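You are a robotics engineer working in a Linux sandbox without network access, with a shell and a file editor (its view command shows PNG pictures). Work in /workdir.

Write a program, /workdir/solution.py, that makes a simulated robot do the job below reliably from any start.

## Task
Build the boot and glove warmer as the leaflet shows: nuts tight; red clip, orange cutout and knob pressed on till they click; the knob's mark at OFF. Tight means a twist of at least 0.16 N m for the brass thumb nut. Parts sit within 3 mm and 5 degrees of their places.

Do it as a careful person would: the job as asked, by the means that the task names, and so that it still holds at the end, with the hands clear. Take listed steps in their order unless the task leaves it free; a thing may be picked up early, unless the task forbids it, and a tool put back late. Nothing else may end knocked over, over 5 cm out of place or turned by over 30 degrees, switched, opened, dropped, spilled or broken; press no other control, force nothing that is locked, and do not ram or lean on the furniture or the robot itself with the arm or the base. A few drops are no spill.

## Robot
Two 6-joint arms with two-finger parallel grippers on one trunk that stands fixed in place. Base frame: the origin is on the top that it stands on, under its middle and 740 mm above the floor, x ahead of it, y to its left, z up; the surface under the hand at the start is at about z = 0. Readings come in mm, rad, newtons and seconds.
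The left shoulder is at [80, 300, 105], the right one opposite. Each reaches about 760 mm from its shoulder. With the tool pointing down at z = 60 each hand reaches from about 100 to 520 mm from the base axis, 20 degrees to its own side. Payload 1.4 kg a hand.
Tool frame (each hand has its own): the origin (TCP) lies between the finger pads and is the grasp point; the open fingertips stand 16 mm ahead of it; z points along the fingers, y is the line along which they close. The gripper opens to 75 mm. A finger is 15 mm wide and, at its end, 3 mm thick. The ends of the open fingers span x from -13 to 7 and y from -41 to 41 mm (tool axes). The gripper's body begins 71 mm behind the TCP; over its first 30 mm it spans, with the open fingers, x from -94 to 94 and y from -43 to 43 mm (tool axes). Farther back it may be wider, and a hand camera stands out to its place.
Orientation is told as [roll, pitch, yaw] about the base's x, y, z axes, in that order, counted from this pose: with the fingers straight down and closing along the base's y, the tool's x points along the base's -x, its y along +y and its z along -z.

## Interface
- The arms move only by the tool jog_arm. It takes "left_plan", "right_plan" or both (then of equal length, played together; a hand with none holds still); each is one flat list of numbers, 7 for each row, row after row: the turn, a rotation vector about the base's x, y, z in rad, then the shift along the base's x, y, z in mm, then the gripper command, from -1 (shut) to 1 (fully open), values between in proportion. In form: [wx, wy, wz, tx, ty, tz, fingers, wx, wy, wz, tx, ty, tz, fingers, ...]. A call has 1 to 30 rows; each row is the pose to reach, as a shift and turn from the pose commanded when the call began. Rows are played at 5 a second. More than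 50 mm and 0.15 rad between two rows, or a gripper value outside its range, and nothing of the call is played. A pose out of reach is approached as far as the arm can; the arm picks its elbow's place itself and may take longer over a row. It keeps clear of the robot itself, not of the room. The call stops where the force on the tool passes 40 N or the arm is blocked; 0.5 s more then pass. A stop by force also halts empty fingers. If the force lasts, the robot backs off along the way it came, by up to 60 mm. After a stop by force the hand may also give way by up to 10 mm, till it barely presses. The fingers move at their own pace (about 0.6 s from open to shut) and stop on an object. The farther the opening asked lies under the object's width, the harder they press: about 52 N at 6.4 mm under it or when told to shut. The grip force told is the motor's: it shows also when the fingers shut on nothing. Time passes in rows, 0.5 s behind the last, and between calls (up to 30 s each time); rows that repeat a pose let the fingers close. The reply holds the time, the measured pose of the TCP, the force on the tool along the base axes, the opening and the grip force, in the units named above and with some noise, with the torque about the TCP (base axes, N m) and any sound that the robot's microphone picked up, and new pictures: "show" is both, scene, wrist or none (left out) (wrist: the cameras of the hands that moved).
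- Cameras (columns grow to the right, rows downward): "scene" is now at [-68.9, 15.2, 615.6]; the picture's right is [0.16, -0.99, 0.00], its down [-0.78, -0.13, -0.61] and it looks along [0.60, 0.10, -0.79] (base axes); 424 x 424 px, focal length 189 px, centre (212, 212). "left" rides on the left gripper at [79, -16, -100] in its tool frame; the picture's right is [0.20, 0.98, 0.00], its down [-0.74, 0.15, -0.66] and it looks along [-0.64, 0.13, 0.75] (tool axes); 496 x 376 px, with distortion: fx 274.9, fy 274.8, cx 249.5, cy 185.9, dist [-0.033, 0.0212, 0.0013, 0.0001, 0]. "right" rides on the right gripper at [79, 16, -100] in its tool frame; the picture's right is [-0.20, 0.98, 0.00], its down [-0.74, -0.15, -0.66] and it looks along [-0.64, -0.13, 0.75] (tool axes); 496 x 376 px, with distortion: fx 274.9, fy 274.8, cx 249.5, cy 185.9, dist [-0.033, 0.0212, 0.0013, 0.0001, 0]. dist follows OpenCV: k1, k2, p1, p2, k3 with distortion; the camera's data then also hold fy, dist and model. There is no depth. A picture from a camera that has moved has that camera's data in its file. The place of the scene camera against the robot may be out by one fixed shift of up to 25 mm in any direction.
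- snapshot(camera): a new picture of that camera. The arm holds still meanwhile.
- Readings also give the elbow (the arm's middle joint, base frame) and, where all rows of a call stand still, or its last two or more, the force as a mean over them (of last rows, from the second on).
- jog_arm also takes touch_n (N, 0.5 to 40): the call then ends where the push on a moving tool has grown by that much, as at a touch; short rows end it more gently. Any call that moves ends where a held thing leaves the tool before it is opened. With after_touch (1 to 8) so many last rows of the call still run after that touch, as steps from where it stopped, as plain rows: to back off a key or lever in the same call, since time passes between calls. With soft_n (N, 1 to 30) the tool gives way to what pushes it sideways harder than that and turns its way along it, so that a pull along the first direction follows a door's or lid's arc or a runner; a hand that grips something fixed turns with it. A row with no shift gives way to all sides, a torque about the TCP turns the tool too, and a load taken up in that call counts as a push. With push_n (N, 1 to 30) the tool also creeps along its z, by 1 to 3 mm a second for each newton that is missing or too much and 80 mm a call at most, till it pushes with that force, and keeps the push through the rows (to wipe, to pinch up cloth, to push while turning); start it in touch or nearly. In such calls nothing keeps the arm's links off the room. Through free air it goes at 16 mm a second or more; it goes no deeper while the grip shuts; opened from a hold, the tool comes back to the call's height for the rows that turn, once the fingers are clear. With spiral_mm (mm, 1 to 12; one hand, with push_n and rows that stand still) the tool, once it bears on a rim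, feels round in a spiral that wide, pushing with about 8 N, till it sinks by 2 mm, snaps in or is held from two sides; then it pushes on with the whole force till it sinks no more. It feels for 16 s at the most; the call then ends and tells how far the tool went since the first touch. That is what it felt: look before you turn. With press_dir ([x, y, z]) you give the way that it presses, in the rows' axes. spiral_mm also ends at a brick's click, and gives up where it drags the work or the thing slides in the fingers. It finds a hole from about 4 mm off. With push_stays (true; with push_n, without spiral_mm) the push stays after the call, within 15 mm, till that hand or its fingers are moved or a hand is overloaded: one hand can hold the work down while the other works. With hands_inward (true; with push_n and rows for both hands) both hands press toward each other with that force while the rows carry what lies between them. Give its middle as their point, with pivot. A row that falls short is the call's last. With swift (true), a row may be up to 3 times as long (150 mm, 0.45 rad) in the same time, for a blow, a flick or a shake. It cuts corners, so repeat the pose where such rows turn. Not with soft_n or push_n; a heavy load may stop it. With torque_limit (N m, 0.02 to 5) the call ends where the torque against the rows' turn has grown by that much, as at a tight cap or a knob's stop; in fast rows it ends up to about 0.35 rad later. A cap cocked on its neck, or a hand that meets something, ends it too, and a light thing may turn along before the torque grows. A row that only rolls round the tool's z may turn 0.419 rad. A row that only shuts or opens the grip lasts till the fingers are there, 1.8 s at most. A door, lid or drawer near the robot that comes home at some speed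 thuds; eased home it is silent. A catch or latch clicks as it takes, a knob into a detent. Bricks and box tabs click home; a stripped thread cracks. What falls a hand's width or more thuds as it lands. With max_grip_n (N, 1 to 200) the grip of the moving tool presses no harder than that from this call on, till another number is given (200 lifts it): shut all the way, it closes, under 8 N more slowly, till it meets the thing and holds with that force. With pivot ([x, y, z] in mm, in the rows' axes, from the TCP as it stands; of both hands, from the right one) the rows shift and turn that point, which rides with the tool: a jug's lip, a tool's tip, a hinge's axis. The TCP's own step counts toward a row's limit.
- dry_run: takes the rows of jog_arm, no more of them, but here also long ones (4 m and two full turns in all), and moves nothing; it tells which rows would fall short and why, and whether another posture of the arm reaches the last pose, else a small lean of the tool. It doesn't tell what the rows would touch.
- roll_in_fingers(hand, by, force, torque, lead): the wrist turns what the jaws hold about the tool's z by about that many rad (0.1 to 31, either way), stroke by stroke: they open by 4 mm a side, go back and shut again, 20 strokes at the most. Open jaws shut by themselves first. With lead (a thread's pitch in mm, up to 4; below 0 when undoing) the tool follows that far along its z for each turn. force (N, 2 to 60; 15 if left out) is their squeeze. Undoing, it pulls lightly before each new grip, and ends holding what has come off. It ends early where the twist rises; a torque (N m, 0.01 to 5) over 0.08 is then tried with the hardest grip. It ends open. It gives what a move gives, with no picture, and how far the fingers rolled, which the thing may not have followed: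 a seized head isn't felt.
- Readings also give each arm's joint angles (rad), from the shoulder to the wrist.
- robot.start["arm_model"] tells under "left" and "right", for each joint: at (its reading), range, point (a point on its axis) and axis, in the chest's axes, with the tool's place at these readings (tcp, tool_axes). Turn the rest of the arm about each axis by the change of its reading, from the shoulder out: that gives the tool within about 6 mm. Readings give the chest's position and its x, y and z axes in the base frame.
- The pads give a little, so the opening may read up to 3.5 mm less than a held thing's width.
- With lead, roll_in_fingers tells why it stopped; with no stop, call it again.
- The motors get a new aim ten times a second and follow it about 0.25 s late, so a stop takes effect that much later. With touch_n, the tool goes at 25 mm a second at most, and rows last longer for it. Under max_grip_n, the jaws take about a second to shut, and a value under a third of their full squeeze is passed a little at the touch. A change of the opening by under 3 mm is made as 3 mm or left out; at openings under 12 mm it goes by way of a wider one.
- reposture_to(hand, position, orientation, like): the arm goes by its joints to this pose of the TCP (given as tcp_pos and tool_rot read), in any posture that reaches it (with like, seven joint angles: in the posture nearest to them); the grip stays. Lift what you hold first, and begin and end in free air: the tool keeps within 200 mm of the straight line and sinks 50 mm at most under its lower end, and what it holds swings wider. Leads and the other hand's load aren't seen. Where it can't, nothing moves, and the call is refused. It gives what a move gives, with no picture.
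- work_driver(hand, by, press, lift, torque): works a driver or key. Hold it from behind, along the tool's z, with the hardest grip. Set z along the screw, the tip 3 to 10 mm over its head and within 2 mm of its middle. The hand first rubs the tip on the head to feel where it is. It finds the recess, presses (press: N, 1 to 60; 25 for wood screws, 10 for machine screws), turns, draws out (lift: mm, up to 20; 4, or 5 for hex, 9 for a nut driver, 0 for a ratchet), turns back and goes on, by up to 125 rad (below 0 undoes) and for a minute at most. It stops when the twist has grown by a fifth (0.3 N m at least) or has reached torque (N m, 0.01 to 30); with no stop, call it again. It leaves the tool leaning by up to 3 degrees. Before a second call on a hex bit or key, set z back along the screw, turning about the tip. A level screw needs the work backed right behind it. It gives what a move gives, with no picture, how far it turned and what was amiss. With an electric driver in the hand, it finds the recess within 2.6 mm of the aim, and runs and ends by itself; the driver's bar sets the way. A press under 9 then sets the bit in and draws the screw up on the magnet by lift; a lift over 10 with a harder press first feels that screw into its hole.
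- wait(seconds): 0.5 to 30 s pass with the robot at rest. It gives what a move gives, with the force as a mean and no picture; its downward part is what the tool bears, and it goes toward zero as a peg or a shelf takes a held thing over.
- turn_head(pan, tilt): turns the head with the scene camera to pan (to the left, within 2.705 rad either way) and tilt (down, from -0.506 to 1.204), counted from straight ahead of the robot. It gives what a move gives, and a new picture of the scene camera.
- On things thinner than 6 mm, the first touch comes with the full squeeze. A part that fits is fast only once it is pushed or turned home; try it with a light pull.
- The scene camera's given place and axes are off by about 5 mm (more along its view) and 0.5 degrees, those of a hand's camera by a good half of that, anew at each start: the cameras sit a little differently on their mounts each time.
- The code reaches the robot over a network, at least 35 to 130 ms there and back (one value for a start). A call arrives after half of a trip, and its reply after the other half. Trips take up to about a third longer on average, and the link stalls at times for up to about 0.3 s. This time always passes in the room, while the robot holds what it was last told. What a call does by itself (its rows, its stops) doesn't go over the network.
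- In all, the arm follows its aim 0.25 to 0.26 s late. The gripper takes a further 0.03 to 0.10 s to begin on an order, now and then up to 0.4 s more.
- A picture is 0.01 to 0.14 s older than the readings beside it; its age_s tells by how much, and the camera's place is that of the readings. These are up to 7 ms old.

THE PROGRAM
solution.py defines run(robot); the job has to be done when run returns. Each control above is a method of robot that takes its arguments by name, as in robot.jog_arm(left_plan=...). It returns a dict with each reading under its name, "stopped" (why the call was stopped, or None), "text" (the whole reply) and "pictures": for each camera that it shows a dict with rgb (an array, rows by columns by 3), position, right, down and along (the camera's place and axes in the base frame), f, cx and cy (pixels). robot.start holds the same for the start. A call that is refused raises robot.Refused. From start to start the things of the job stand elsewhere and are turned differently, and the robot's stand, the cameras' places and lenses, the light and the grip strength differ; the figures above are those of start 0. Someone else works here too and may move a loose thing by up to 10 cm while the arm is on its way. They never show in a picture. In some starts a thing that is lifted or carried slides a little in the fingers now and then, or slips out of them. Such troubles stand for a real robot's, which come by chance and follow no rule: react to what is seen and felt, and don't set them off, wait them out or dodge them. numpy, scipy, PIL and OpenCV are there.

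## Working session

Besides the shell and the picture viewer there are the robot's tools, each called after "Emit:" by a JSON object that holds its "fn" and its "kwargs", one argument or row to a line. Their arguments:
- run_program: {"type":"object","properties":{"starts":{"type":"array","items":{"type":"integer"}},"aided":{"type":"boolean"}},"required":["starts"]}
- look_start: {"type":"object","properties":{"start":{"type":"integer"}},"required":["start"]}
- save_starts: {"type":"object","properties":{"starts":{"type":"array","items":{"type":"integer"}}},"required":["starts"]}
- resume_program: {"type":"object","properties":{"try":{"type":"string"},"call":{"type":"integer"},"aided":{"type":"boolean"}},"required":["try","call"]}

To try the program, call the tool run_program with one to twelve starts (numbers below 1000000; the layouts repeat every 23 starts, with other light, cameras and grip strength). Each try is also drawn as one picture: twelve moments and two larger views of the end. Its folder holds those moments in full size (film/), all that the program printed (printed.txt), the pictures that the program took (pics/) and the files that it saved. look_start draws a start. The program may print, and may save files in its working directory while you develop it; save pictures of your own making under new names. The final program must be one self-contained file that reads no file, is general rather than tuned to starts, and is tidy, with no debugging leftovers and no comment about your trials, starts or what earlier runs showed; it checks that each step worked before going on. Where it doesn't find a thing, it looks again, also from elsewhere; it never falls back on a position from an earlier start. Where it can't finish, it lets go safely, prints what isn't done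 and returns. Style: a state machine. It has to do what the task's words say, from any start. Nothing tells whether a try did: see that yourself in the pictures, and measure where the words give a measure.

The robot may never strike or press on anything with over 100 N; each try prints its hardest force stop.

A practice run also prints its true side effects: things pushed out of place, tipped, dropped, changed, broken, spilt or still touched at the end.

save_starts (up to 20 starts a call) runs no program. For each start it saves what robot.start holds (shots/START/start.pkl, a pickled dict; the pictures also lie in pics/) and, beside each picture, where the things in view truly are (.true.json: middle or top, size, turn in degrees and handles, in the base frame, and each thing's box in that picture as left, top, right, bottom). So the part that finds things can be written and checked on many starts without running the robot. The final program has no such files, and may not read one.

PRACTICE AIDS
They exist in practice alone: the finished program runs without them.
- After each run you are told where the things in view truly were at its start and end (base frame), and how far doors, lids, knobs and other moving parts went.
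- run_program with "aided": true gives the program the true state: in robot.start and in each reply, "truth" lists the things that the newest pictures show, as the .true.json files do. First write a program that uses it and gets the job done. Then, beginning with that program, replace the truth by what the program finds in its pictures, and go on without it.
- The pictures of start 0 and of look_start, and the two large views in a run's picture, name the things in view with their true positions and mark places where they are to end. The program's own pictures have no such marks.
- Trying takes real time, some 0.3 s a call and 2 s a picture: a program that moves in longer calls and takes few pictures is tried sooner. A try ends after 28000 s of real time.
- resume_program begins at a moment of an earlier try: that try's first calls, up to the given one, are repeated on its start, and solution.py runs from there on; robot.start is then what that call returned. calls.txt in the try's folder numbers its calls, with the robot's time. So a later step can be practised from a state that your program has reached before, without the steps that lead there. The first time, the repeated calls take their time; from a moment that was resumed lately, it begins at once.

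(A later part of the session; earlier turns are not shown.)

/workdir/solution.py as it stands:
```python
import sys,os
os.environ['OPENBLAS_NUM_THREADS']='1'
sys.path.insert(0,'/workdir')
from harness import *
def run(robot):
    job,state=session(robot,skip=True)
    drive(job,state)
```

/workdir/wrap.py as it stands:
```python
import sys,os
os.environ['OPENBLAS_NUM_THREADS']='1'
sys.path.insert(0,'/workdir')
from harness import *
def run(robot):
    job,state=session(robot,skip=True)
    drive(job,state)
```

```bash
cd /workdir && cat src/j_hands.py
```

```text
# ---------------------------------------------------------------- what the hands' cameras tell

class Missing(Setback):
    """A part isn't where it was expected."""

    def __init__(self, part):
        super().__init__(f"the {part.kind.name} isn't where it was")
        self.part = part


class Eyes:
    """Measures loose parts, held parts and seats in single pictures of a hand's camera."""

    def __init__(self, rig):
        self.rig, self.bench = rig, rig.bench

    def locate(self, view, part):
        """Notes where a loose part is."""
        things = self.bench.standing([part]) + [(TRUNK, self.rig.cal.base())]
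        T = Finder([view], things, self.bench.ground(), self.rig.rng).near(part.kind, part.T)
        if T is not None:
            part.T = T
        elif view.shows(carry(part.T, part.kind.solid.dots[0]), things).mean() > 0.3:
            raise Missing(part)

    def inspect(self, view, arm):
        """Notes how the held part sits in the fingers, where it may have slid or even turned."""
        def fitted(start, info):
            outward = np.kron(np.eye(2), axes(view.tool))
            return fit_edges([view], solid, start, outward @ info @ outward.T, things)

        kind = arm.part.kind
        if arm.emptied:
            raise Setback(f"the {kind.name} has slipped out")
        (hold, info), solid, things = arm.belief, [(kind.solid, HERE)], self.bench.standing()
        fit = fitted(view.tool @ hold, info)
        dbg('  hold', round(fit.even, 2), fit.count, deg(gap(hold, inv(view.tool) @ fit.T)))  #DEV
        across, to_pads = unit(np.cross(Y, at(inv(view.tool_in_camera)))), lever(-at(hold))
        for most, spread, gain in ((0, 1, 0.1), (40, 4, 0.06 + 0.7 / np.sqrt(fit.count + 1))):
            turns = about(Y, rad(np.arange(-most, most + 1, 2.5)))
            slides = pose(np.outer(np.arange(-16, 16.1, 0.8), across), turns[:, None]).reshape(-1, 4, 4)
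            doubt = to_pads.T @ certainty((1, spread, 1), (3, 1, 3)) @ to_pads
            starts = best_starts(view, solid, fit.T, view.tool @ slides @ hold, things)
            slid = max((fitted(start, doubt) for start in starts), key=lambda fit: fit.even, default=fit)
            if slid.even > max(fit.even + gain, 0.45):
                dbg('  slid', round(slid.even, 2), slid.count, deg(gap(hold, inv(view.tool) @ slid.T)))  #DEV
                fit, arm.belief = slid, (inv(view.tool) @ slid.T, doubt)
        arm.part.T = with_mark([view], kind, fit.T)
        arm.hold = inv(view.tool) @ arm.part.T
        arm.belief = arm.belief[0] @ inv(fit.T) @ arm.part.T, arm.belief[1]

    def case_in(self, view, near, others):
        """The pose in which a view shows the case, fitted best near a point. Follows the case if it has slid."""
        def fitted(start, turns, shifts):
            return fit_edges([view], group, start, to_near.T @ certainty(turns, shifts) @ to_near, others)

        bench, to_near = self.bench, lever(near - at(self.bench.case))
        group = [(CASE, HERE)] + [(DECK.solid, part.step.seat) for part in bench.fitted if part.kind is DECK]
        others = [thing for thing in others if thing[0] not in (CASE, *dict(group))]
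        fit = fitted(bench.case, 0.4, 1.5)
        for moves in (planar_moves(20, 2, np.arange(-8, 8.1, 1)), planar_moves(108, 4, np.arange(-12, 13, 2))):
            if fit.support < 0.55 and fit.count > 80:
                starts = best_starts(view, group, bench.case, nudged(bench.case, moves), others, 5)
                found = max((fitted(start, (0.4, 0.4, 2), (4, 4, 1.5)) for start in starts),
                            key=lambda fit: fit.support, default=fit)
                fit = found if found.support > max(fit.support + 0.1, 0.55) and found.count > 80 else fit
        slid = norm(gap(bench.case, fit.T)[2:5] * [100, 1, 1])
        dbg('  case', round(fit.support, 2), fit.count, deg(gap(bench.case, fit.T)), 'sight', round(view.sighting.support, 2), view.sighting.count)  #DEV
        if slid > 2 and fit.support > 0.55 and fit.count > 150:
            bench.move_case(fit.T)
        return fit.T

    def seat_in(self, view, step, part):
        """The pose in which a view shows the seat of a step's part."""
        bench, riding = self.bench, [(part.kind.solid, part.T)]
        frame = self.case_in(view, at(bench.seat(step)), bench.standing([part]) + riding)
        under = bench.carrier(step)
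        if under:
            info = certainty(0.1, (0.5, 0.5, 0.1)) if step.onto is DECK else certainty((1.5, 1.5, 0.1), 0.3)
            fit = fit_edges([view], [(under.kind.solid, HERE)], frame @ inv(bench.case) @ under.T, info,
                            bench.standing([part, under]) + riding)
            dbg('  under', round(fit.support, 2), fit.count, deg(gap(frame @ under.step.seat, fit.T)))  #DEV
            under.T = bench.case @ inv(frame) @ fit.T
            frame = fit.T @ inv(under.step.seat)
        return frame @ step.seat

    def seating(self, view, part, step):
        """How a part sits on its seat: the nudge from the seat to the part, and the share of its edges that show so."""
        seat, others = self.seat_in(view, step, part), self.bench.standing([part])
        solid, raised = [(part.kind.solid, HERE)], shifted(seat, np.outer(np.arange(-2, step.depth + 3, 0.5), Z))
        starts = [shifted(seat, (at(part.T) - at(seat)) * Z), *best_starts(view, solid, seat, raised, others, 2)]
        fits = [fit_edges([view], solid, start, certainty((1.5, 1.5, 2), (0.4, 0.4, 2)), others) for start in starts]
        fit = max(fits, key=lambda fit: fit.even + 0.05 * (fit is fits[0]))
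        T = with_mark([view], part.kind, fit.T)
        dbg('  seating', round(fit.support, 2), fit.count, deg(gap(seat, T)))  #DEV
        return gap(seat, T), fit.support


# ---------------------------------------------------------------- handling a part

def between_pads(kind, hold, grasp):
    """The pose that a part takes when the pads close on it."""
    if kind.round:
        rot = aligning(axes(hold) @ Z, unit(axes(hold) @ Z * [1, 0, 1]))
    else:
        rot = aligning(axes(hold) @ axes(grasp) @ Y, Y)
    return pose(rot @ at(hold) * [1, 0, 1], rot @ axes(hold))


def unlike(A, B, kind):
    """How much two poses of a part differ: mm at its middle, or degrees / 1.5."""
    return max(norm(kind.middle_of(A) - kind.middle_of(B)), np.degrees(norm(gap(A, B)[:3])) / 1.5)


class Hands:
    """Picks parts up, sets them down and fits them, checking by sight and feel."""

    def __init__(self, rig):
        self.rig, self.bench, self.eyes = rig, rig.bench, Eyes(rig)

    def approach(self, plan):
        """Brings the hand behind its grasp and looks at the part from there."""
        rig, arm = self.rig, plan.arm
        opening = plan.source.opening(plan.width, plan.spare)
        rig.grip(arm, min(arm.asked, opening))
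        rig.travel(arm, arm.joints(backed(plan.source.T @ plan.grasp, BACK)))
        rig.grip(arm, opening)
        plan.part.T = plan.source.T
        self.eyes.locate(rig.look(arm), plan.part)

    def grasp(self, plan):
        rig, arm, part = self.rig, plan.arm, plan.part
        tool = part.T @ plan.grasp
        rig.glide(arm, backed(tool, 0.7 * BACK), tool)
        rig.trim(arm, tool)
        rig.grip(arm, 0)
        dbg('  closed', arm.opening, plan.width, deg(gap(tool, arm.tool)))  #DEV
        if abs(arm.opening + 1.5 - plan.width) > 4:
            raise Setback(f"the grasp on the {part.kind.name} failed")
        arm.part, arm.width = part, plan.width
        arm.hold = between_pads(part.kind, inv(arm.tool) @ part.T, plan.grasp)
        to_pads = lever(-at(arm.hold))
        arm.belief = arm.hold, to_pads.T @ certainty((1, 2, 1), (1.0, 1.0, 0.8)) @ to_pads

    def lift(self, arm):
        self.rig.glide(arm, shifted(arm.tool, LIFT * Z))
        self.eyes.inspect(self.rig.look(arm), arm)

    def bring(self, plan):
        """Carries the held part over its target."""
        arm = plan.arm
        goal = arm.joints(shifted(plan.target.T @ inv(arm.hold), plan.target.lift * Z))
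        if leeway(goal) < 0:
            raise Setback(f"the {plan.part.kind.name} is held awkwardly")
        self.rig.travel(arm, goal, 32)

    def let_go(self, plan):
        rig, arm, part = self.rig, plan.arm, plan.part
        rig.jog(arm, arm.q[None])
        part.T, arm.part = arm.tool @ arm.hold, None
        rig.grip(arm, plan.target.opening(arm.width, plan.spare))
        rig.glide(arm, backed(arm.tool, plan.target.back))

    def set_down(self, plan):
        rig, arm, part = self.rig, plan.arm, plan.part
        self.eyes.inspect(rig.look(arm), arm)
        tool = shifted(plan.target.T @ inv(arm.hold), -2 * Z)
        rig.glide(arm, shifted(tool, 15 * Z), tool, pace=10)
        dbg('  down', deg(gap(arm.tool, tool)))  #DEV
        self.let_go(plan)
        part.T = BARE.laid(part.kind, axes(plan.target.T), part.middle)
        self.eyes.locate(rig.look(arm), part)

    def sighted_seat(self, plan, touching=False):
        """Looks at the held part and its seat. Gives the seat where the arm's readings have it.

        A part that touches the seat's rim tells its height, which one picture leaves in doubt.
        """
        arm, step = plan.arm, plan.target.step
        view = self.rig.look(arm, learn=not touching)
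        plan.part.T = view.tool @ arm.hold
        seat = step.kind.likest(self.eyes.seat_in(view, step, plan.part), plan.target.T)
        if touching:
            (hold, info), up = arm.belief, np.r_[0, 0, 0, axes(view.tool)[2]]
            info = info + np.outer(up, up) / 0.5 ** 2
            too_high = at(view.tool @ hold)[2] - at(seat)[2] - step.depth
            arm.belief = nudged(hold, np.linalg.solve(info, -up * too_high / 0.5 ** 2)), info
        self.eyes.inspect(view, arm)
        return arm.tool @ inv(view.tool) @ seat

    @staticmethod
    def bearing(arm, seat, height, force):
        """The joints' aim that holds the part this high over its seat and pushes it down with this force."""
        T = shifted(seat, height * Z)
        q = arm.joints(T @ inv(arm.hold))
        return q + arm.bias + arm.giving(q, -force * Z, at(T))

    @staticmethod
    def height(arm, seat):
        return at(arm.tool @ arm.hold)[2] - at(seat)[2]

    def lower(self, arm, seat, force):
        """Lets the held part slide down as far as it goes under a light push."""
        for _ in range(12):
            before = self.height(arm, seat)
            rows = [self.bearing(arm, seat, max(before - drop, 0), force) for drop in (2, 4, 6, 8, 8, 8)]
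            self.rig.jog(arm, rows + shaking(np.r_[np.full(5, 0.024), 0]))
            dbg('  lower', deg(gap(seat, arm.tool @ arm.hold)), arm.force)  #DEV
            if not 0.3 < self.height(arm, seat) < before - 1:
                break

    def seek(self, arm, seat, step):
        """Shakes the held part down onto its seat's rim. Tells whether it has gone in."""
        light = 8 if step.snug else 3
        heights, forces = [3, 2, 1, 0, -0.5] + 8 * [-1], 6 * [0] + [0.5, 1, 1.5, 2, 3, light, light]
        rows = [self.bearing(arm, seat, step.depth + height, force) for height, force in zip(heights, forces)]
        self.rig.jog(arm, rows + shaking(np.r_[np.full(12, 0.024), 0]))
        dbg('  seek', deg(gap(seat, arm.tool @ arm.hold)), arm.force)  #DEV
        if self.height(arm, seat) < step.depth - 2:
            self.lower(arm, seat, light - 1)
        return self.rig.clicked or self.height(arm, seat) < step.caught

    def enter(self, plan):
        """Finds the way into the seat, in a spiral if need be. Gives the seat where the arm's readings have it."""
        def hover():
            return shifted(seat, aside + (step.depth + 4) * Z) @ inv(arm.hold)

        rig, arm, step = self.rig, plan.arm, plan.target.step
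        seat, rig.heard = self.sighted_seat(plan), ""
        rig.glide(arm, shifted(seat, (step.depth + 5) * Z) @ inv(arm.hold))
        for attempt in range(14):
            aside = 0.45 * np.sqrt(max(0, attempt - 2)) * about(Z, 2.4 * attempt) @ X
            rig.settle(arm, hover())
            if attempt % 4 == 0:
                seat = self.sighted_seat(plan)
                if unlike(hover() @ arm.hold, arm.tool @ arm.hold, step.kind) > 2.5:
                    rig.settle(arm, hover())
            dbg('  hover', deg(gap(seat, arm.tool @ arm.hold)), aside)  #DEV
            if self.seek(arm, shifted(seat, aside), step):
                return seat
            if attempt < 2:
                seat = self.sighted_seat(plan, touching=True)
                dbg('  touching', deg(gap(seat, arm.tool @ arm.hold)))  #DEV
        raise Setback(f"the {step.kind.name} didn't find its seat")

    def press(self, arm, seat, step):
        """Pushes the held part home, harder and harder, and eases off again."""
        rig, force = self.rig, 8 if step.snug else 4
        for _ in range(20):
            before = self.height(arm, seat)
            if rig.clicked or arm.emptied or (force > 20 and before < 1.2 and not step.clicks):
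                break
            rows = np.linspace(arm.aim, self.bearing(arm, seat, max(0, before - 1), force), 3)[1:]
            try:
                rig.jog(arm, np.vstack([rows, rows[-1] + shaking(np.r_[np.full(3, 0.02), 0])]))
            except Stop:
                rig.resync(arm)
            dbg('  push', force, deg(gap(seat, arm.tool @ arm.hold)), arm.force, sounds(rig.heard))  #DEV
            force += 4 * (self.height(arm, seat) > before - 1.5)
            if force > step.push:
                break
        rows = np.linspace(arm.aim, self.bearing(arm, seat, max(0, self.height(arm, seat)), 0), 5)[1:]
        rig.jog(arm, rows + shaking(np.array([0, 0.02, 0.015, 0])))
        dbg('  eased', deg(gap(seat, arm.tool @ arm.hold)), arm.force)  #DEV

    def fit(self, plan, seat, wary):
        """Presses the held part into its seat, lets go and checks how it sits. Gives the nudge from its seat to it.

        A click is proof enough; else both feel and sight must speak against the part, or, if wary, sight alone.
        """
        arm, part, step = plan.arm, plan.part, plan.target.step
        under = self.bench.carrier(step)
        if under:
            seat = self.bench.seat(under.step) @ inv(under.T) @ seat if under.step.snug else seat
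        self.press(arm, seat, step)
        if step.clicks and not self.rig.clicked:
            raise Setback(f"the {part.kind.name} didn't click")
        felt = self.height(arm, seat)
        self.let_go(plan)
        miss, support = self.eyes.seating(self.rig.look(arm), part, step)
        unseen, high = support < 0.42, miss[5] > step.home
        doubted = felt > step.home - 0.5 and (unseen or high) or wary and (unseen or miss[5] > step.home + 2)
        if doubted and not step.clicks:
            raise Setback(f"the {part.kind.name} doesn't sit right")
        part.T, part.step = shifted(self.bench.seat(step), miss[5] * Z * (part.kind is NUT)), step
        return miss

    def withdraw(self, arm):
        """Gets a hand clear of what it is near. Gives the part that it has lost, if any."""
        rig, lost = self.rig, arm.part if arm.emptied else None
        if arm.adrift:
            rig.resync(arm)
        if lost:
            lost.T, arm.part = arm.tool @ arm.hold, None
        if not arm.part and not arm.asked:
            rig.grip(arm, min(WIDEST, arm.opening + 10))
        if arm.room(arm.q[None], self.bench.obstacles(arm, [lost]), 12) < 12:
            rig.glide(arm, shifted(arm.tool, 45 * Z) if arm.part else backed(arm.tool, BACK))
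        return lost


# ---------------------------------------------------------------- turning a fitted part

class Turning:
    """A grasp from straight above on the nut or the knob, with the arm that can turn it farthest."""
    OPENING, SQUEEZE, LEAD = 44.0, 15.0, 1.25

    def __init__(self, rig, part):
        self.rig, self.part, self.eyes = rig, part, Eyes(rig)
        angles, things, choices = rad(np.arange(-360, 361, 3.0)), rig.bench.obstacles(without=[part]), []
        for arm in rig.arms:
            q = arm.joints(np.array([self.tool(angles), backed(self.tool(angles), 28)]))
            free = leeway(q).min(0) > 0.08
            free[free] = arm.room(q[0, free], things, 5, self.OPENING) > 1.5
            for first, last in np.flatnonzero(np.diff(np.r_[0, free, 0])).reshape(-1, 2):
                worth = angles[last - 1] - angles[first] - norm(arm.root - part.middle) / 200
                choices.append((worth, arm, angles[first], angles[last - 1]))
        if not choices:
            raise Setback(f"no hand can turn the {part.kind.name}")
        _, self.arm, self.low, self.high = max(choices, key=lambda choice: choice[0])
        self.middle = (self.low + self.high) / 2

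    def tool(self, angle):
        return pose(at(self.part.T) + 21 * Z, about(Z, angle) @ DOWN)

    def sight(self):
        """Looks at the part. Gives the nudge from its seat to where it is."""
        arm, part = self.arm, self.part
        view = self.rig.look(arm, learn=False)
        miss, support = self.eyes.seating(view, part, part.step)
        if support < 0.35:
            raise Missing(part)
        part.T = shifted(self.rig.bench.seat(part.step), miss[5] * Z)
        return miss

    def reach(self, angle):
        """Brings the open fingers round the part."""
        self.rig.grip(self.arm, self.OPENING)
        self.rig.travel(self.arm, self.arm.joints(backed(self.tool(angle), 28)))
        self.sight()
        self.rig.glide(self.arm, self.tool(angle))

    def stroke(self, angle, lead=0.0):
        """Grips the part and turns it by an angle, unless it stops before. Tells whether it went all the way."""
        rig, arm = self.rig, self.arm
        rig.grip(arm, 0, self.SQUEEZE)
        if abs(arm.opening + 1.5 - self.part.kind.size[0]) > 4:
            raise Setback(f"the grasp on the {self.part.kind.name} failed")
        axis, turns = pose(at(self.part.T)), np.linspace(0, angle, int(abs(angle) / 0.12) + 2)[1:]
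        path = axis @ pose(np.outer(turns * lead / (2 * np.pi), Z), about(Z, turns)) @ inv(axis) @ arm.tool_at(arm.q)
        try:
            for q in np.array_split(arm.joints(path), len(path) // 20 + 1):
                rig.follow(arm, q, arm.giving(np.vstack([q, q[-1]]), -3 * Z, at(axis)), torque_limit=0.2)
        except Stop:
            rig.resync(arm)
            return False
        return True

    def bears(self, twist):
        """Twists the gripped nut with the wrist's own springiness. Tells whether it comes to stand under that."""
        rig, arm = self.rig, self.arm
        rig.jog(arm, arm.aim[None], max_grip_n=200)
        for _ in range(5):
            before = arm.q
            aim = before + arm.giving(before, -3 * Z, at(self.part.T)) - np.eye(6)[5] * 1000 * twist / STIFFNESS[5]
            if leeway(aim) < 0:
                break
            rig.jog(arm, [aim] * 3)
            dbg('  twist', (arm.q - before) * 1000, arm.moment, sounds(rig.heard[-1500:]))  #DEV
            if before[5] - arm.q[5] < 0.004:
                return True
        return False

    def swing_back(self):
        self.rig.grip(self.arm, self.OPENING)
        angle = self.middle + wrap(heading(axes(self.arm.tool) @ DOWN @ X) - self.middle)
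        angles = np.linspace(angle, self.high, int(abs(self.high - angle) / 0.27) + 2)[1:]
        self.rig.follow(self.arm, self.arm.joints(self.tool(angles)), swift=True)

    def leave(self):
        self.rig.jog(self.arm, self.arm.q[None])
        self.rig.grip(self.arm, self.OPENING)
        self.rig.glide(self.arm, backed(self.arm.tool, 30))

    def tighten(self):
        """Runs the nut down its stud, stroke by stroke, and twists it tight."""
        self.reach(self.high)
        for _ in range(int(60 / (self.high - self.low + 0.1)) + 1):
            ran = self.stroke(self.low + 0.05 - self.high, self.LEAD)
            if at(self.part.T)[2] < DECK_TOP + (0.3 if ran else 2.5) and self.bears(0.45):
                self.leave()
                self.sight()
                return
            self.swing_back()
            self.sight()
        raise Setback("the nut doesn't come tight")

    def zero(self):
        """Turns the knob till its mark is at OFF."""
        for _ in range(3):
            self.reach(self.middle)
            self.stroke(-self.sight()[2])
            self.leave()
            if abs(self.sight()[2]) < rad(3):
                return
        raise Setback("the knob's mark doesn't come to OFF")
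```

```bash
cd /workdir && cat src/k_job.py; cat harness.py build.py p1.py
```

```text
# ---------------------------------------------------------------- looking over the table

CELLS = np.array(list(itertools.product(range(-280, 301, 40), range(-560, 561, 40), [15.0])))
CASE_MARKS = np.array(list(itertools.product((-110, -40, 70), (-110, -40, 40, 110), [40.0])))


class Scout:
    """Takes views of the table with the hands' cameras and finds the loose parts in them."""

    def __init__(self, rig):
        self.rig, self.bench, self.views = rig, rig.bench, []

    @property
    def blockers(self):
        return [(BULK, self.bench.case), (LEAFLET, self.bench.leaflet)]

    def peer(self, arm, points, wants, blockers=()):
        """Takes a view that shows much of what is wanted and is unlike the last ones. Tells if there was one."""
        rig, wanted = self.rig, wants > 0
        q = viewpoints(arm, rig.rng, 1500)
        worth = sight_quality(arm, q, points[wanted], blockers) @ wants[wanted]
        worth *= 1 - np.minimum(norm((q - arm.aim) * JOINT_REACH) / 3000, 0.5)
        for view in self.views[-8:]:
            if view.hand == arm.hand:
                worth *= np.clip(norm(q - view.q) / 1.2, 0.3, 1)
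        best = np.argsort(-worth)[:300]
        best = best[arm.room(q[best], self.bench.obstacles() + [(self.bench.unseen, HERE)], 30, WIDEST) > 22]
        if not len(best) or worth[best[0]] < 0.5:
            return False
        rig.make_room(arm)
        rig.travel(arm, q[best[0]])
        rig.grip(arm, WIDEST)
        self.views.append(rig.look(arm))
        return True

    def cover(self, arm, cells, wants, count):
        """Takes views of the wanted cells on an arm's side, and lowers the wants by what they show."""
        distance = np.array([norm(cells[:, :2] - other.root[:2]) for other in (arm, *self.rig.arms)])
        own, enough = distance[0] < distance.min(0) + 120, min(3, 0.04 * wants.sum())
        for _ in range(count):
            if (wants * own).sum() < enough or not self.peer(arm, cells, wants * own, self.blockers):
                break
            shown = sight_quality(arm, arm.q[None], cells, self.blockers)[0]
            gain = (wants * own * shown).sum()
            wants *= 0.3 ** shown
            if gain < enough:
                break

    def survey(self):
        """Learns how the arms and cameras truly stand, and finds the leaflet and the parts."""
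        rig, bench = self.rig, self.bench
        wants = np.where(clearance(CELLS[:, None], np.zeros(1), self.blockers + [(TRUNK, rig.cal.base())]) > 1, 1.0, 0)
        wants *= np.where(np.abs(CELLS[:, 0] - 60) < 240, 1, 0.5)
        for arm in rig.arms:
            for _ in range(4):
                if self.peer(arm, CASE_MARKS, np.ones(len(CASE_MARKS))):
                    wants *= 0.5 ** sight_quality(arm, arm.q[None], CELLS, self.blockers)[0]
            self.cover(arm, CELLS, wants, 12)
            rig.park(arm)
        for view in self.views:
            if view.sighting.support < 0.5 or view.sighting.count < 400:
                view.camera = rig.cal.camera(view.hand, view.q, view.drift)
        bench.leaflet = find_leaflet(self.views)
        self.identify(WITHIN_REACH, BARE)

    def search(self, centre, radius, count, afresh):
        """Looks for the missing parts round a point; if afresh, for all the loose parts there."""
        rig, bench = self.rig, self.bench
        area = np.clip([centre[:2] - radius, centre[:2] + radius], *WITHIN_REACH)
        bench.unseen = Solid(Box(*area.T, (0, np.clip(max(kind.size.max() for kind in bench.missing) + 8, 50, 160))))
        cells = CELLS[norm((CELLS - centre)[:, :2]) < radius]
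        cells[BULK.distance(carry(inv(bench.case), cells)) < 0, 2] = DECK_TOP + 10
        wants = np.where(clearance(cells[:, None], np.zeros(1), self.blockers + [(TRUNK, rig.cal.base())]) > 1, 1.0, 0)
        for arm in sorted(rig.arms, key=lambda arm: norm(at(arm.tool) - centre)):
            self.cover(arm, cells, wants, count)
        doubted = [part for part in bench.loose if afresh and norm((part.middle - centre)[:2]) < radius - 50]
        bench.parts = [part for part in bench.parts if part not in doubted]
        self.identify(area, bench.ground())

    def identify(self, area, ground):
        bench = self.bench
        finder = Finder(self.views, bench.standing() + [(TRUNK, self.rig.cal.base())], ground, self.rig.rng)
        found = [Part(kind, T) for kind, T in finder.parts(bench.missing, area)]
        dbg('found', len(self.views), 'views', [(p.kind.name, p.middle.round()) for p in found if len(found) < 9])  #DEV
        bench.parts, bench.unseen, self.views = bench.parts + found, None, []


# ---------------------------------------------------------------- the job, as a state machine

class Job:
    """Each state is a method that does one thing and gives the next state."""
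    MOST_SETBACKS = 12
    SEARCHES = ((130, 3, False), (260, 5, True), (1500, 12, True), (1500, 12, True))

    def __init__(self, robot):
        self.rig = Rig(robot)
        self.bench = self.hands = self.scout = self.plan = None
        self.to_do, self.setbacks, self.searches, self.last_seen = list(STEPS), 0, 0, np.zeros(3)

    def work(self):
        state = self.begin
        while state:
            state = self.advance(state)
        if self.to_do:
            print("Not done:", ", ".join(f"fitting the {step.kind.name}" for step in self.to_do))
        else:
            print("The warmer is built.")

    def advance(self, state):
        try:
            return state()
        except (Setback, self.rig.robot.Refused) as setback:
            print(f"Setback: {setback}")
            self.setbacks += 1
            if isinstance(setback, Missing):
                self.forget(setback.part)
            if self.setbacks > self.MOST_SETBACKS + 3:
                return None
            return self.recover

    def forget(self, part):
        self.last_seen, self.searches = part.middle, 0
        self.bench.parts.remove(part)

    def step_done(self):
        print(f"Fitted the {self.to_do.pop(0).kind.name}.")
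        self.setbacks = 0
        return self.choose

    def begin(self):
        """Finds the board with the head's camera and lifts the hands."""
        robot = self.rig.robot
        heads = ((0, 0.9), (0.4, 0.9), (-0.4, 0.9), (0, 1.15), (0, 0.65))
        replies = itertools.chain([robot.start], (robot.turn_head(pan=pan, tilt=tilt) for pan, tilt in heads))
        boards = (find_board(View(r["pictures"]["scene"], camera_of(r["pictures"]["scene"]))) for r in replies)
        board = next((board for board in boards if board is not None), None)
        if board is None:
            print("The board with the case is nowhere to be seen.")
            return None
        self.rig.anchor(board)
        self.bench, self.hands, self.scout = self.rig.bench, Hands(self.rig), Scout(self.rig)
        for arm in self.rig.arms:
            self.rig.rise(arm)
        return self.survey

    def survey(self):
        for arm in self.rig.arms:
            self.rig.park(arm)
        self.scout.survey()
        self.searches = 2
        return self.choose

    def search(self):
        """Looks for what is missing, each time in a wider circle."""
        self.searches += 1
        self.scout.search(self.last_seen, *self.SEARCHES[self.searches - 1])
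        return self.choose

    def choose(self):
        """Decides what to do next."""
        bench = self.bench
        if not self.to_do or self.setbacks > self.MOST_SETBACKS:
            return self.finish
        step, held = self.to_do[0], next((arm.part for arm in bench.arms if arm.part), None)
        if any(part.step is step for part in bench.fitted):
            return self.turn
        parts = [part for part in bench.loose if part.kind is step.kind]
        if not held and bench.missing and self.searches < len(self.SEARCHES) - bool(parts):
            return self.search
        self.plan = self.plan_held(held, step) if held else self.plan_loose(parts, step)
        dbg(self.plan)  #DEV
        if self.plan:
            return self.deliver if held else self.fetch
        if held or not parts:
            return self.finish
        raise Missing(parts[0])

    def plan_held(self, part, step):
        """The part in the hand goes on to its seat, unless that has failed again or it was only in the way."""
        wanted = part.kind is step.kind
        for least in (0.8, -2) if wanted and self.setbacks % 3 != 2 else ():
            plan = Planner(self.bench, part, 0, least).to_seat(step)
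            if plan:
                return plan
        return self.plan_rest(part, 0 if wanted else 120)

    def plan_rest(self, part, away):
        return Planner(self.bench, part).aside(away) or Planner(self.bench, part, 0, -15).aside(0)

    def plan_loose(self, parts, step):
        """The cheapest transfer for a step; else one that clears the way for it; else a tight one."""
        def cheapest(*options):
            plans = [Planner(bench, part, self.setbacks, *options).to_seat(step) for part in parts]
            return min(filter(None, plans), key=lambda plan: plan.cost, default=None)

        def clearing():
            places = np.array([at(bench.seat(step)), *[part.middle for part in parts]])
            near = sorted(bench.loose, key=lambda other: other.kind.solid.distance(carry(inv(other.T), places)).min())
            for other in [other for other in near if other not in parts][:3]:
                plan = Planner(bench, other, self.setbacks).aside(120)
                if plan and cheapest(0.8, 13, [other]):
                    return plan
            return None

        bench = self.bench
        return cheapest(0.8, 13) or cheapest(-0.5, 8) or clearing() or cheapest(-4, 8)

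    def fetch(self):
        """Picks the planned part up, if it is where the plan has it."""
        plan = self.plan
        self.rig.make_room(plan.arm)
        self.hands.approach(plan)
        if unlike(plan.source.T, plan.part.T, plan.part.kind) > 5 + 2 * self.setbacks:
            raise Setback(f"the {plan.part.kind.name} has moved")
        self.hands.grasp(plan)
        if plan.half_done and (plan.target.step.snug or self.setbacks % 2):
            return self.reseat
        self.hands.lift(plan.arm)
        return self.deliver if unlike(inv(plan.grasp), plan.arm.hold, plan.part.kind) < 4 else self.choose

    def deliver(self):
        """Takes the held part to its seat, or sets it down to be taken anew."""
        plan = self.plan
        self.hands.bring(plan)
        if not plan.target.step:
            self.hands.set_down(plan)
            return self.choose
        return self.after_fit(self.hands.fit(plan, self.hands.enter(plan), wary=True))

    def reseat(self):
        """Presses a part home that has been found in its seat, but not at rest there."""
        plan, self.rig.heard = self.plan, ""
        plan.target.T = plan.part.kind.likest(plan.target.T, plan.part.T)
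        return self.after_fit(self.hands.fit(plan, self.hands.sighted_seat(plan), wary=False))

    def after_fit(self, miss):
        kind = self.plan.part.kind
        return self.turn if kind is NUT or kind is KNOB and abs(miss[2]) > rad(2.5) else self.step_done()

    def turn(self):
        """Tightens the nut, or sets the knob's mark to OFF."""
        part = next(part for part in self.bench.fitted if part.step is self.to_do[0])
        turning = Turning(self.rig, part)
        self.rig.make_room(turning.arm)
        if part.kind is NUT:
            turning.tighten()
        else:
            turning.zero()
        return self.step_done()

    def recover(self):
        """Gets the hands clear after a setback. Where setbacks heap up, what is known of the part is doubted."""
        for arm in self.rig.arms:
            lost = self.hands.withdraw(arm)
            if lost:
                self.forget(lost)
        if not self.bench.parts:
            return self.survey
        if self.setbacks % 3 == 0 and self.plan and self.plan.part in self.bench.loose:
            self.forget(self.plan.part)
            self.searches = 1
        return self.choose

    def finish(self):
        """Sets down what a hand still holds and parks the arms."""
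        for arm in self.rig.arms:
            plan = arm.part and self.plan_rest(arm.part, 0)
            if plan:
                self.hands.bring(plan)
                self.hands.set_down(plan)
            self.rig.grip(arm, max(arm.asked, 40))
            self.rig.park(arm)
        return None


def run(robot):
    Job(robot).work()
"""Development only: records the calls and the views of a try, and checkpoints."""
import pickle,time,os,re,sys,glob,traceback,numpy as np,cv2
import core
from core import *
np.set_printoptions(precision=1,suppress=True,linewidth=190)
cv2.setNumThreads(1)
class Tap:
    def __init__(s,robot): s._r=robot;s.fresh=None;s.start=robot.start;s.Refused=robot.Refused;s.n=0;s.truth={};s.note(robot.start);s.clock=0;s.last=None
    def note(s,r):
        for t in r.get('truth') or []:
            old=s.truth.setdefault(t['name'],[])
            old[:]=[o for o in old if np.linalg.norm(np.subtract(o['centre'],t['centre']))>12]+[t]
        if r.get('truth'): s.fresh=r['truth']
    def __getattr__(s,n):
        def f(**k):
            r=getattr(s._r,n)(**k);s.note(r);s.n+=1;s.clock=r.get('clock',s.clock);s.last=r;return r
        return f
def slim(v): return dict(rgb=v.rgb,f=v.focal[0],fy=v.focal[1],cx=v.centre[0],cy=v.centre[1],dist=v.lens,camera=v.camera,hand=v.hand,q=v.q,drift=v.drift,tool=v.tool,opening=v.opening,support=v.sighting.support,count=v.sighting.count)
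NAMED={**{'K'+k.name:k for k in KIT},**{f'S{i}':s for i,s in enumerate(STEPS)}}
IDS={id(v):k for k,v in NAMED.items()}
class Pk(pickle.Pickler):
    def persistent_id(s,o): return 'robot' if isinstance(o,Tap) else IDS.get(id(o))
def save(o,f):
    with open(f,'wb') as h: Pk(h).dump(o)
def restore(f,robot=None):
    with open(f,'rb') as h:
        u=pickle.Unpickler(h);u.persistent_load=lambda k: robot if k=='robot' else NAMED[k];return u.load()
def deg(g): return np.r_[np.degrees(g[:3]),g[3:]]
def sounds(t): return re.findall(r'[^\n]*(?:sound|hear|click|thud)[^\n]*',t)
def tilt(T): return np.degrees(np.arccos(np.clip(-T[2,2],-1,1)))
Plan.__repr__=lambda p:f'{p.part.kind.name} {p.arm.hand} c{p.cost:.1f} w{p.width:.0f} t{tilt(p.source.T@p.grasp):.0f}>{tilt(p.target.T@p.grasp):.0f} {at(p.source.T).round()}>{at(p.target.T).round()} hold{at(inv(p.grasp)).round()}'
def remarks(r): return [l for l in r['text'].splitlines() if not re.match('left_|right_|clock|chest|head |truth',l)]
core.deg,core.sounds,core.remarks=deg,sounds,remarks
TAP=[None]
def dbg(*a): print(f'{TAP[0].clock:5.0f}',*a)
def keep(view,rig):
    t=TAP[0];d=slim(view);d['parts']=[(p.kind.name,p.T) for p in rig.bench.parts];arm=[a for a in rig.arms if a.hand==view.hand][0]
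    d['held']=arm.part and (rig.bench.parts.index(arm.part),arm.hold);d['truth']=getattr(t,'fresh',None);d['leaflet']=rig.bench.leaflet
    d['case']=rig.bench.case
    d['rgb']=cv2.imencode('.png',d['rgb'])[1];os.makedirs('views',exist_ok=True);pickle.dump(d,open(f'views/{t.n}.pkl','wb'))
    if rig.bench.parts: dbg(f'  [view {t.n}]')
def trace(arm,rows,options):
    with open('trace.pkl','ab') as h: pickle.dump((TAP[0].n,sys._getframe(2).f_code.co_name,arm.hand,arm.aim,rows,arm.q,arm.bias,arm.part and arm.part.kind.name,arm.force),h)
def start_no(): return int(re.search(r'start(\d+)',os.getcwd()).group(1))
def session(robot,resume=None,skip=False):
    """Gives (job,state). resume: checkpoint file; skip: take the survey's result from an earlier try."""
    sys.stdout=open('log.txt','w',buffering=1)
    robot=TAP[0]=Tap(robot);core.dbg,core.keep,core.trace=dbg,keep,trace
    if resume:
        job,name,robot.n=restore(resume,robot);return job,getattr(job,name)
    job=Job(robot)
    f=f'/workdir/ck/{start_no()}.pkl'
    if skip and os.path.exists(f):
        old=restore(f,robot)[0];job.begin();c=job.rig.cal;o=old.rig.cal
        c.values,c.covariance,c.sightings,c.prior=o.values,o.covariance,o.sightings,o.prior
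        job.bench.parts,job.bench.leaflet,job.bench.unseen=old.bench.parts,old.bench.leaflet,None;job.searches=2
        for a in job.rig.arms: job.rig.park(a)
        return job,job.choose
    return job,job.begin
def drive(job,state,until=lambda job:False):
    robot=TAP[0];t=time.time()
    try:
        while state:
            name=state.__name__
            if name in('choose','deliver','turn'):
                save((job,name,robot.n),f'ck{robot.n}.pkl');dbg('==',name,'call',robot.n)
                if name=='choose' and until(job): break
            if hasattr(job,'advance'): state=job.advance(state)
            else: state=state()
            if name=='survey' and state.__name__=='choose': os.makedirs('/workdir/ck',exist_ok=True);save((job,'choose',robot.n),f'/workdir/ck/{start_no()}.pkl')
    except Exception: traceback.print_exc(file=sys.stdout)
    dbg('end; cpu',round(time.process_time()),'real',round(time.time()-t))
def fitted(job): return len(STEPS)-len(job.to_do)
import glob,sys
src=''.join(open(f).read() for f in sorted(glob.glob('/workdir/src/*.py')))
open('/workdir/core.py','w').write(src+'\n\ndef dbg(*a): pass\ndef keep(*a): pass\ndef trace(*a): pass\n')
if len(sys.argv)>1 and sys.argv[1]=='final':
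    open('/workdir/solution.py','w').write(''.join(l for l in src.splitlines(True) if not l.rstrip().endswith('#DEV')))
import os;os.environ['OPENBLAS_NUM_THREADS']='1'
from data import *
from fake import Fake
import time,sys
K={k.name:k for k in KIT}
def bench_of(s):
    V,cal,t,o=load(s)
    rig=Rig(Fake(0));rig.cal=cal;rig.bench=b=Bench(cal,rig.arms);b.unseen=None;b.leaflet=find_leaflet(V)
    for a in rig.arms:a.cal=cal
    b.parts=[Part(K[k],T) for k,T in pickle.load(open(f'/tmp/found{s}.pkl','rb'))]
    return b
def tilt(T): return np.degrees(np.arccos(-T[2,2]))
def go(s,verbose):
    b=bench_of(s);t0=time.time();n=0;out=[]
    for step in STEPS:
        line=[]
        for _ in range(5):
            t=time.time()
            plans=[(Planner(b,p).to_seat(step),p) for p in (b.parts if not line else [part]) if p.kind is step.kind and not p.step]
            plans=[x for x in plans if x[0]]
            if not plans: line.append('NONE');part=[p for p in b.parts if p.kind is step.kind and not p.step][0];break
            plan,part=min(plans,key=lambda x:x[0].cost);n+=1
            line.append(f'{plan.arm.hand[0]} c{plan.cost:.1f} w{plan.width:.0f} t{tilt(plan.source.T@plan.grasp):.0f}>{tilt(plan.target.T@plan.grasp):.0f}'+(f' @{at(plan.target.T)[:2].round()}{"" if abs(plan.target.T[2,2])>.9 else "L"}' if not plan.target.step else '')+(f' {time.time()-t:.1f}s' if verbose else ''))
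            part.T=plan.target.T
            if plan.target.step: break
        part.T=step.seat;part.step=step
        if verbose: print(step.kind.name,' | '.join(line),flush=True)
        elif 'NONE' in line or len(line)>2 or float(line[0].split()[1][1:])>11: out.append(step.kind.name+': '+' | '.join(line))
    print(s,n,'transfers',f'{time.time()-t0:.0f}s',*['\n    '+o for o in out],flush=True)
if __name__=='__main__':
    for s in sys.argv[1:]: go(int(s),len(sys.argv)<=3)
```

```bash
cd /workdir && cp wrap.py solution.py && grep -h "STOP" runs/015_start14/log.txt | head -8; grep -h "STOP" runs/015_start*/log.txt | cut -c1-200 | awk '{$1="";print}' | cut -c1-130 | sort | uniq -c | sort -rn | head -20; cat ed.py; cat data.py
```

```text
  296 STOP ["right hand out of reach, approached as far as the arm can: row 4 (row 4: the arm would meet the robot's body; short by 4.0 mm and 0.0 rad)", "right joints allow a turn about the tool's z of: [2.269, -2.094]"] [ 1.1 -0.7  2.8  0.2  0.2  0.1] [ 1.1 -0.7  2.8  0.1  0.2  0.1]
      2  STOP ["left joints allow a turn about the tool's z of: [3.84, -0.349]", 'stopped in row 4 (left hand): the torque grew by the amo
      1  STOP ["right joints allow a turn about the tool's z of: [4.014, -0.175]", 'stopped in row 3 (right hand): the torque grew by the 
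      1  STOP ["right joints allow a turn about the tool's z of: [3.84, -0.349]", 'stopped in row 5 (right hand): the torque grew by the a
      1  STOP ["right joints allow a turn about the tool's z of: [3.142, -0.873]", 'stopped in row 10 (right hand): the torque grew by the
      1  STOP ["right joints allow a turn about the tool's z of: [0.698, -3.491]", 'stopped in row 3 (right hand): the torque grew by the 
      1  STOP ["right joints allow a turn about the tool's z of: [0.524, -3.665]", 'stopped in row 15 (right hand): the torque grew by the
      1  STOP ["right hand out of reach, approached as far as the arm can: row 4 (row 4: the arm would meet the robot's body; short by 4.0
      1  STOP ["left joints allow a turn about the tool's z of: [3.665, -0.524]", 'stopped in row 7 (left hand): the torque grew by the am
      1  STOP ["left joints allow a turn about the tool's z of: [3.665, -0.524]", 'stopped in row 5 (left hand): the torque grew by the am
      1  STOP ["left joints allow a turn about the tool's z of: [1.047, -3.142]", 'stopped in row 8 (left hand): the torque grew by the am
      1  STOP ["left joints allow a turn about the tool's z of: [1.047, -3.142]", 'stopped in row 10 (left hand): the torque grew by the a
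      1  STOP ["left joints allow a turn about the tool's z of: [0.524, -3.84]", 'stopped in row 15 (left hand): the torque grew by the am
      1  STOP ["left joints allow a turn about the tool's z of: [0.175, -4.014]", 'stopped in row 1 (left hand): the held thing left the t
      1  STOP ["left joints allow a turn about the tool's z of: [0.0, -4.189]", 'stopped in row 5 (left hand): the held thing left the too
def sub(f,a,b,n=1):
    f='/workdir/src/'+f if not f.startswith('/') else f
    s=open(f).read(); assert a in s,(f,a); open(f,'w').write(s.replace(a,b) if n==0 else s.replace(a,b,n))
"""dev: survey datasets"""
import glob,pickle,numpy as np
import core
from core import *
np.set_printoptions(precision=2,suppress=True,linewidth=190)
NAMES={'white fan wheel':'FAN','copper heater block':'HEATER','green dust filter':'DUST_FILTER','black charcoal filter':'CHARCOAL_FILTER','black warmer deck':'DECK','long air pipe':'LONG_PIPE','short air pipe':'SHORT_PIPE','blue boot nozzle':'BLUE_NOZZLE','yellow glove nozzle':'YELLOW_NOZZLE','red fan clip':'CLIP','orange thermal cutout':'CUTOUT','brass thumb nut':'NUT','white timer knob':'KNOB'}
core.deg=deg=lambda g:np.r_[np.degrees(g[:3]),g[3:]]
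def unslim(d):
    v=View(d,d['camera'],d['hand'],d['q'],d['drift'],d['tool'],d['opening']);v.support=d['support'];v.count=d['count'];return v
def path(s): return sorted(glob.glob(f'/workdir/runs/*_start{s}/survey.pkl'))[-1]
def load(s):
    d=pickle.load(open(path(s),'rb'))
    views=[unslim(v) for v in d['views']]
    cal=Calibration(d['mounts'],np.eye(4));cal.values=d['cal']
    for v in views:
        if not(v.support>.5 and v.count>400): v.camera=cal.camera(v.hand,v.q,v.drift)
    t=d['truth']
    if 'brown parts board' in t: o=np.r_[t['brown parts board'][0]['centre'][:2],0]
    elif 'grey warmer case' in t: o=np.r_[np.add(t['grey warmer case'][0]['centre'][:2],[25,0]),0]
    else: o=np.r_[np.round((d['cal'][-2:]-[45,5])/50)*50+[45,5],0]
    truth=[(getattr(core,NAMES[n]),np.array(e['centre'])-o,e) for n,es in t.items() if n in NAMES for e in es]
    return views,cal,truth,o
def draw(view,items,scale=1):
    im=cv2.resize(view.rgb[...,::-1].copy(),None,fx=scale,fy=scale,interpolation=cv2.INTER_CUBIC)
    for solid,T in items:
        px=view.edge_samples(solid,T)[1]
        for x,y in (px+.5)*scale-.5: cv2.circle(im,(int(round(x)),int(round(y))),0 if scale<2 else 1,(0,255,0),-1)
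    return im
```

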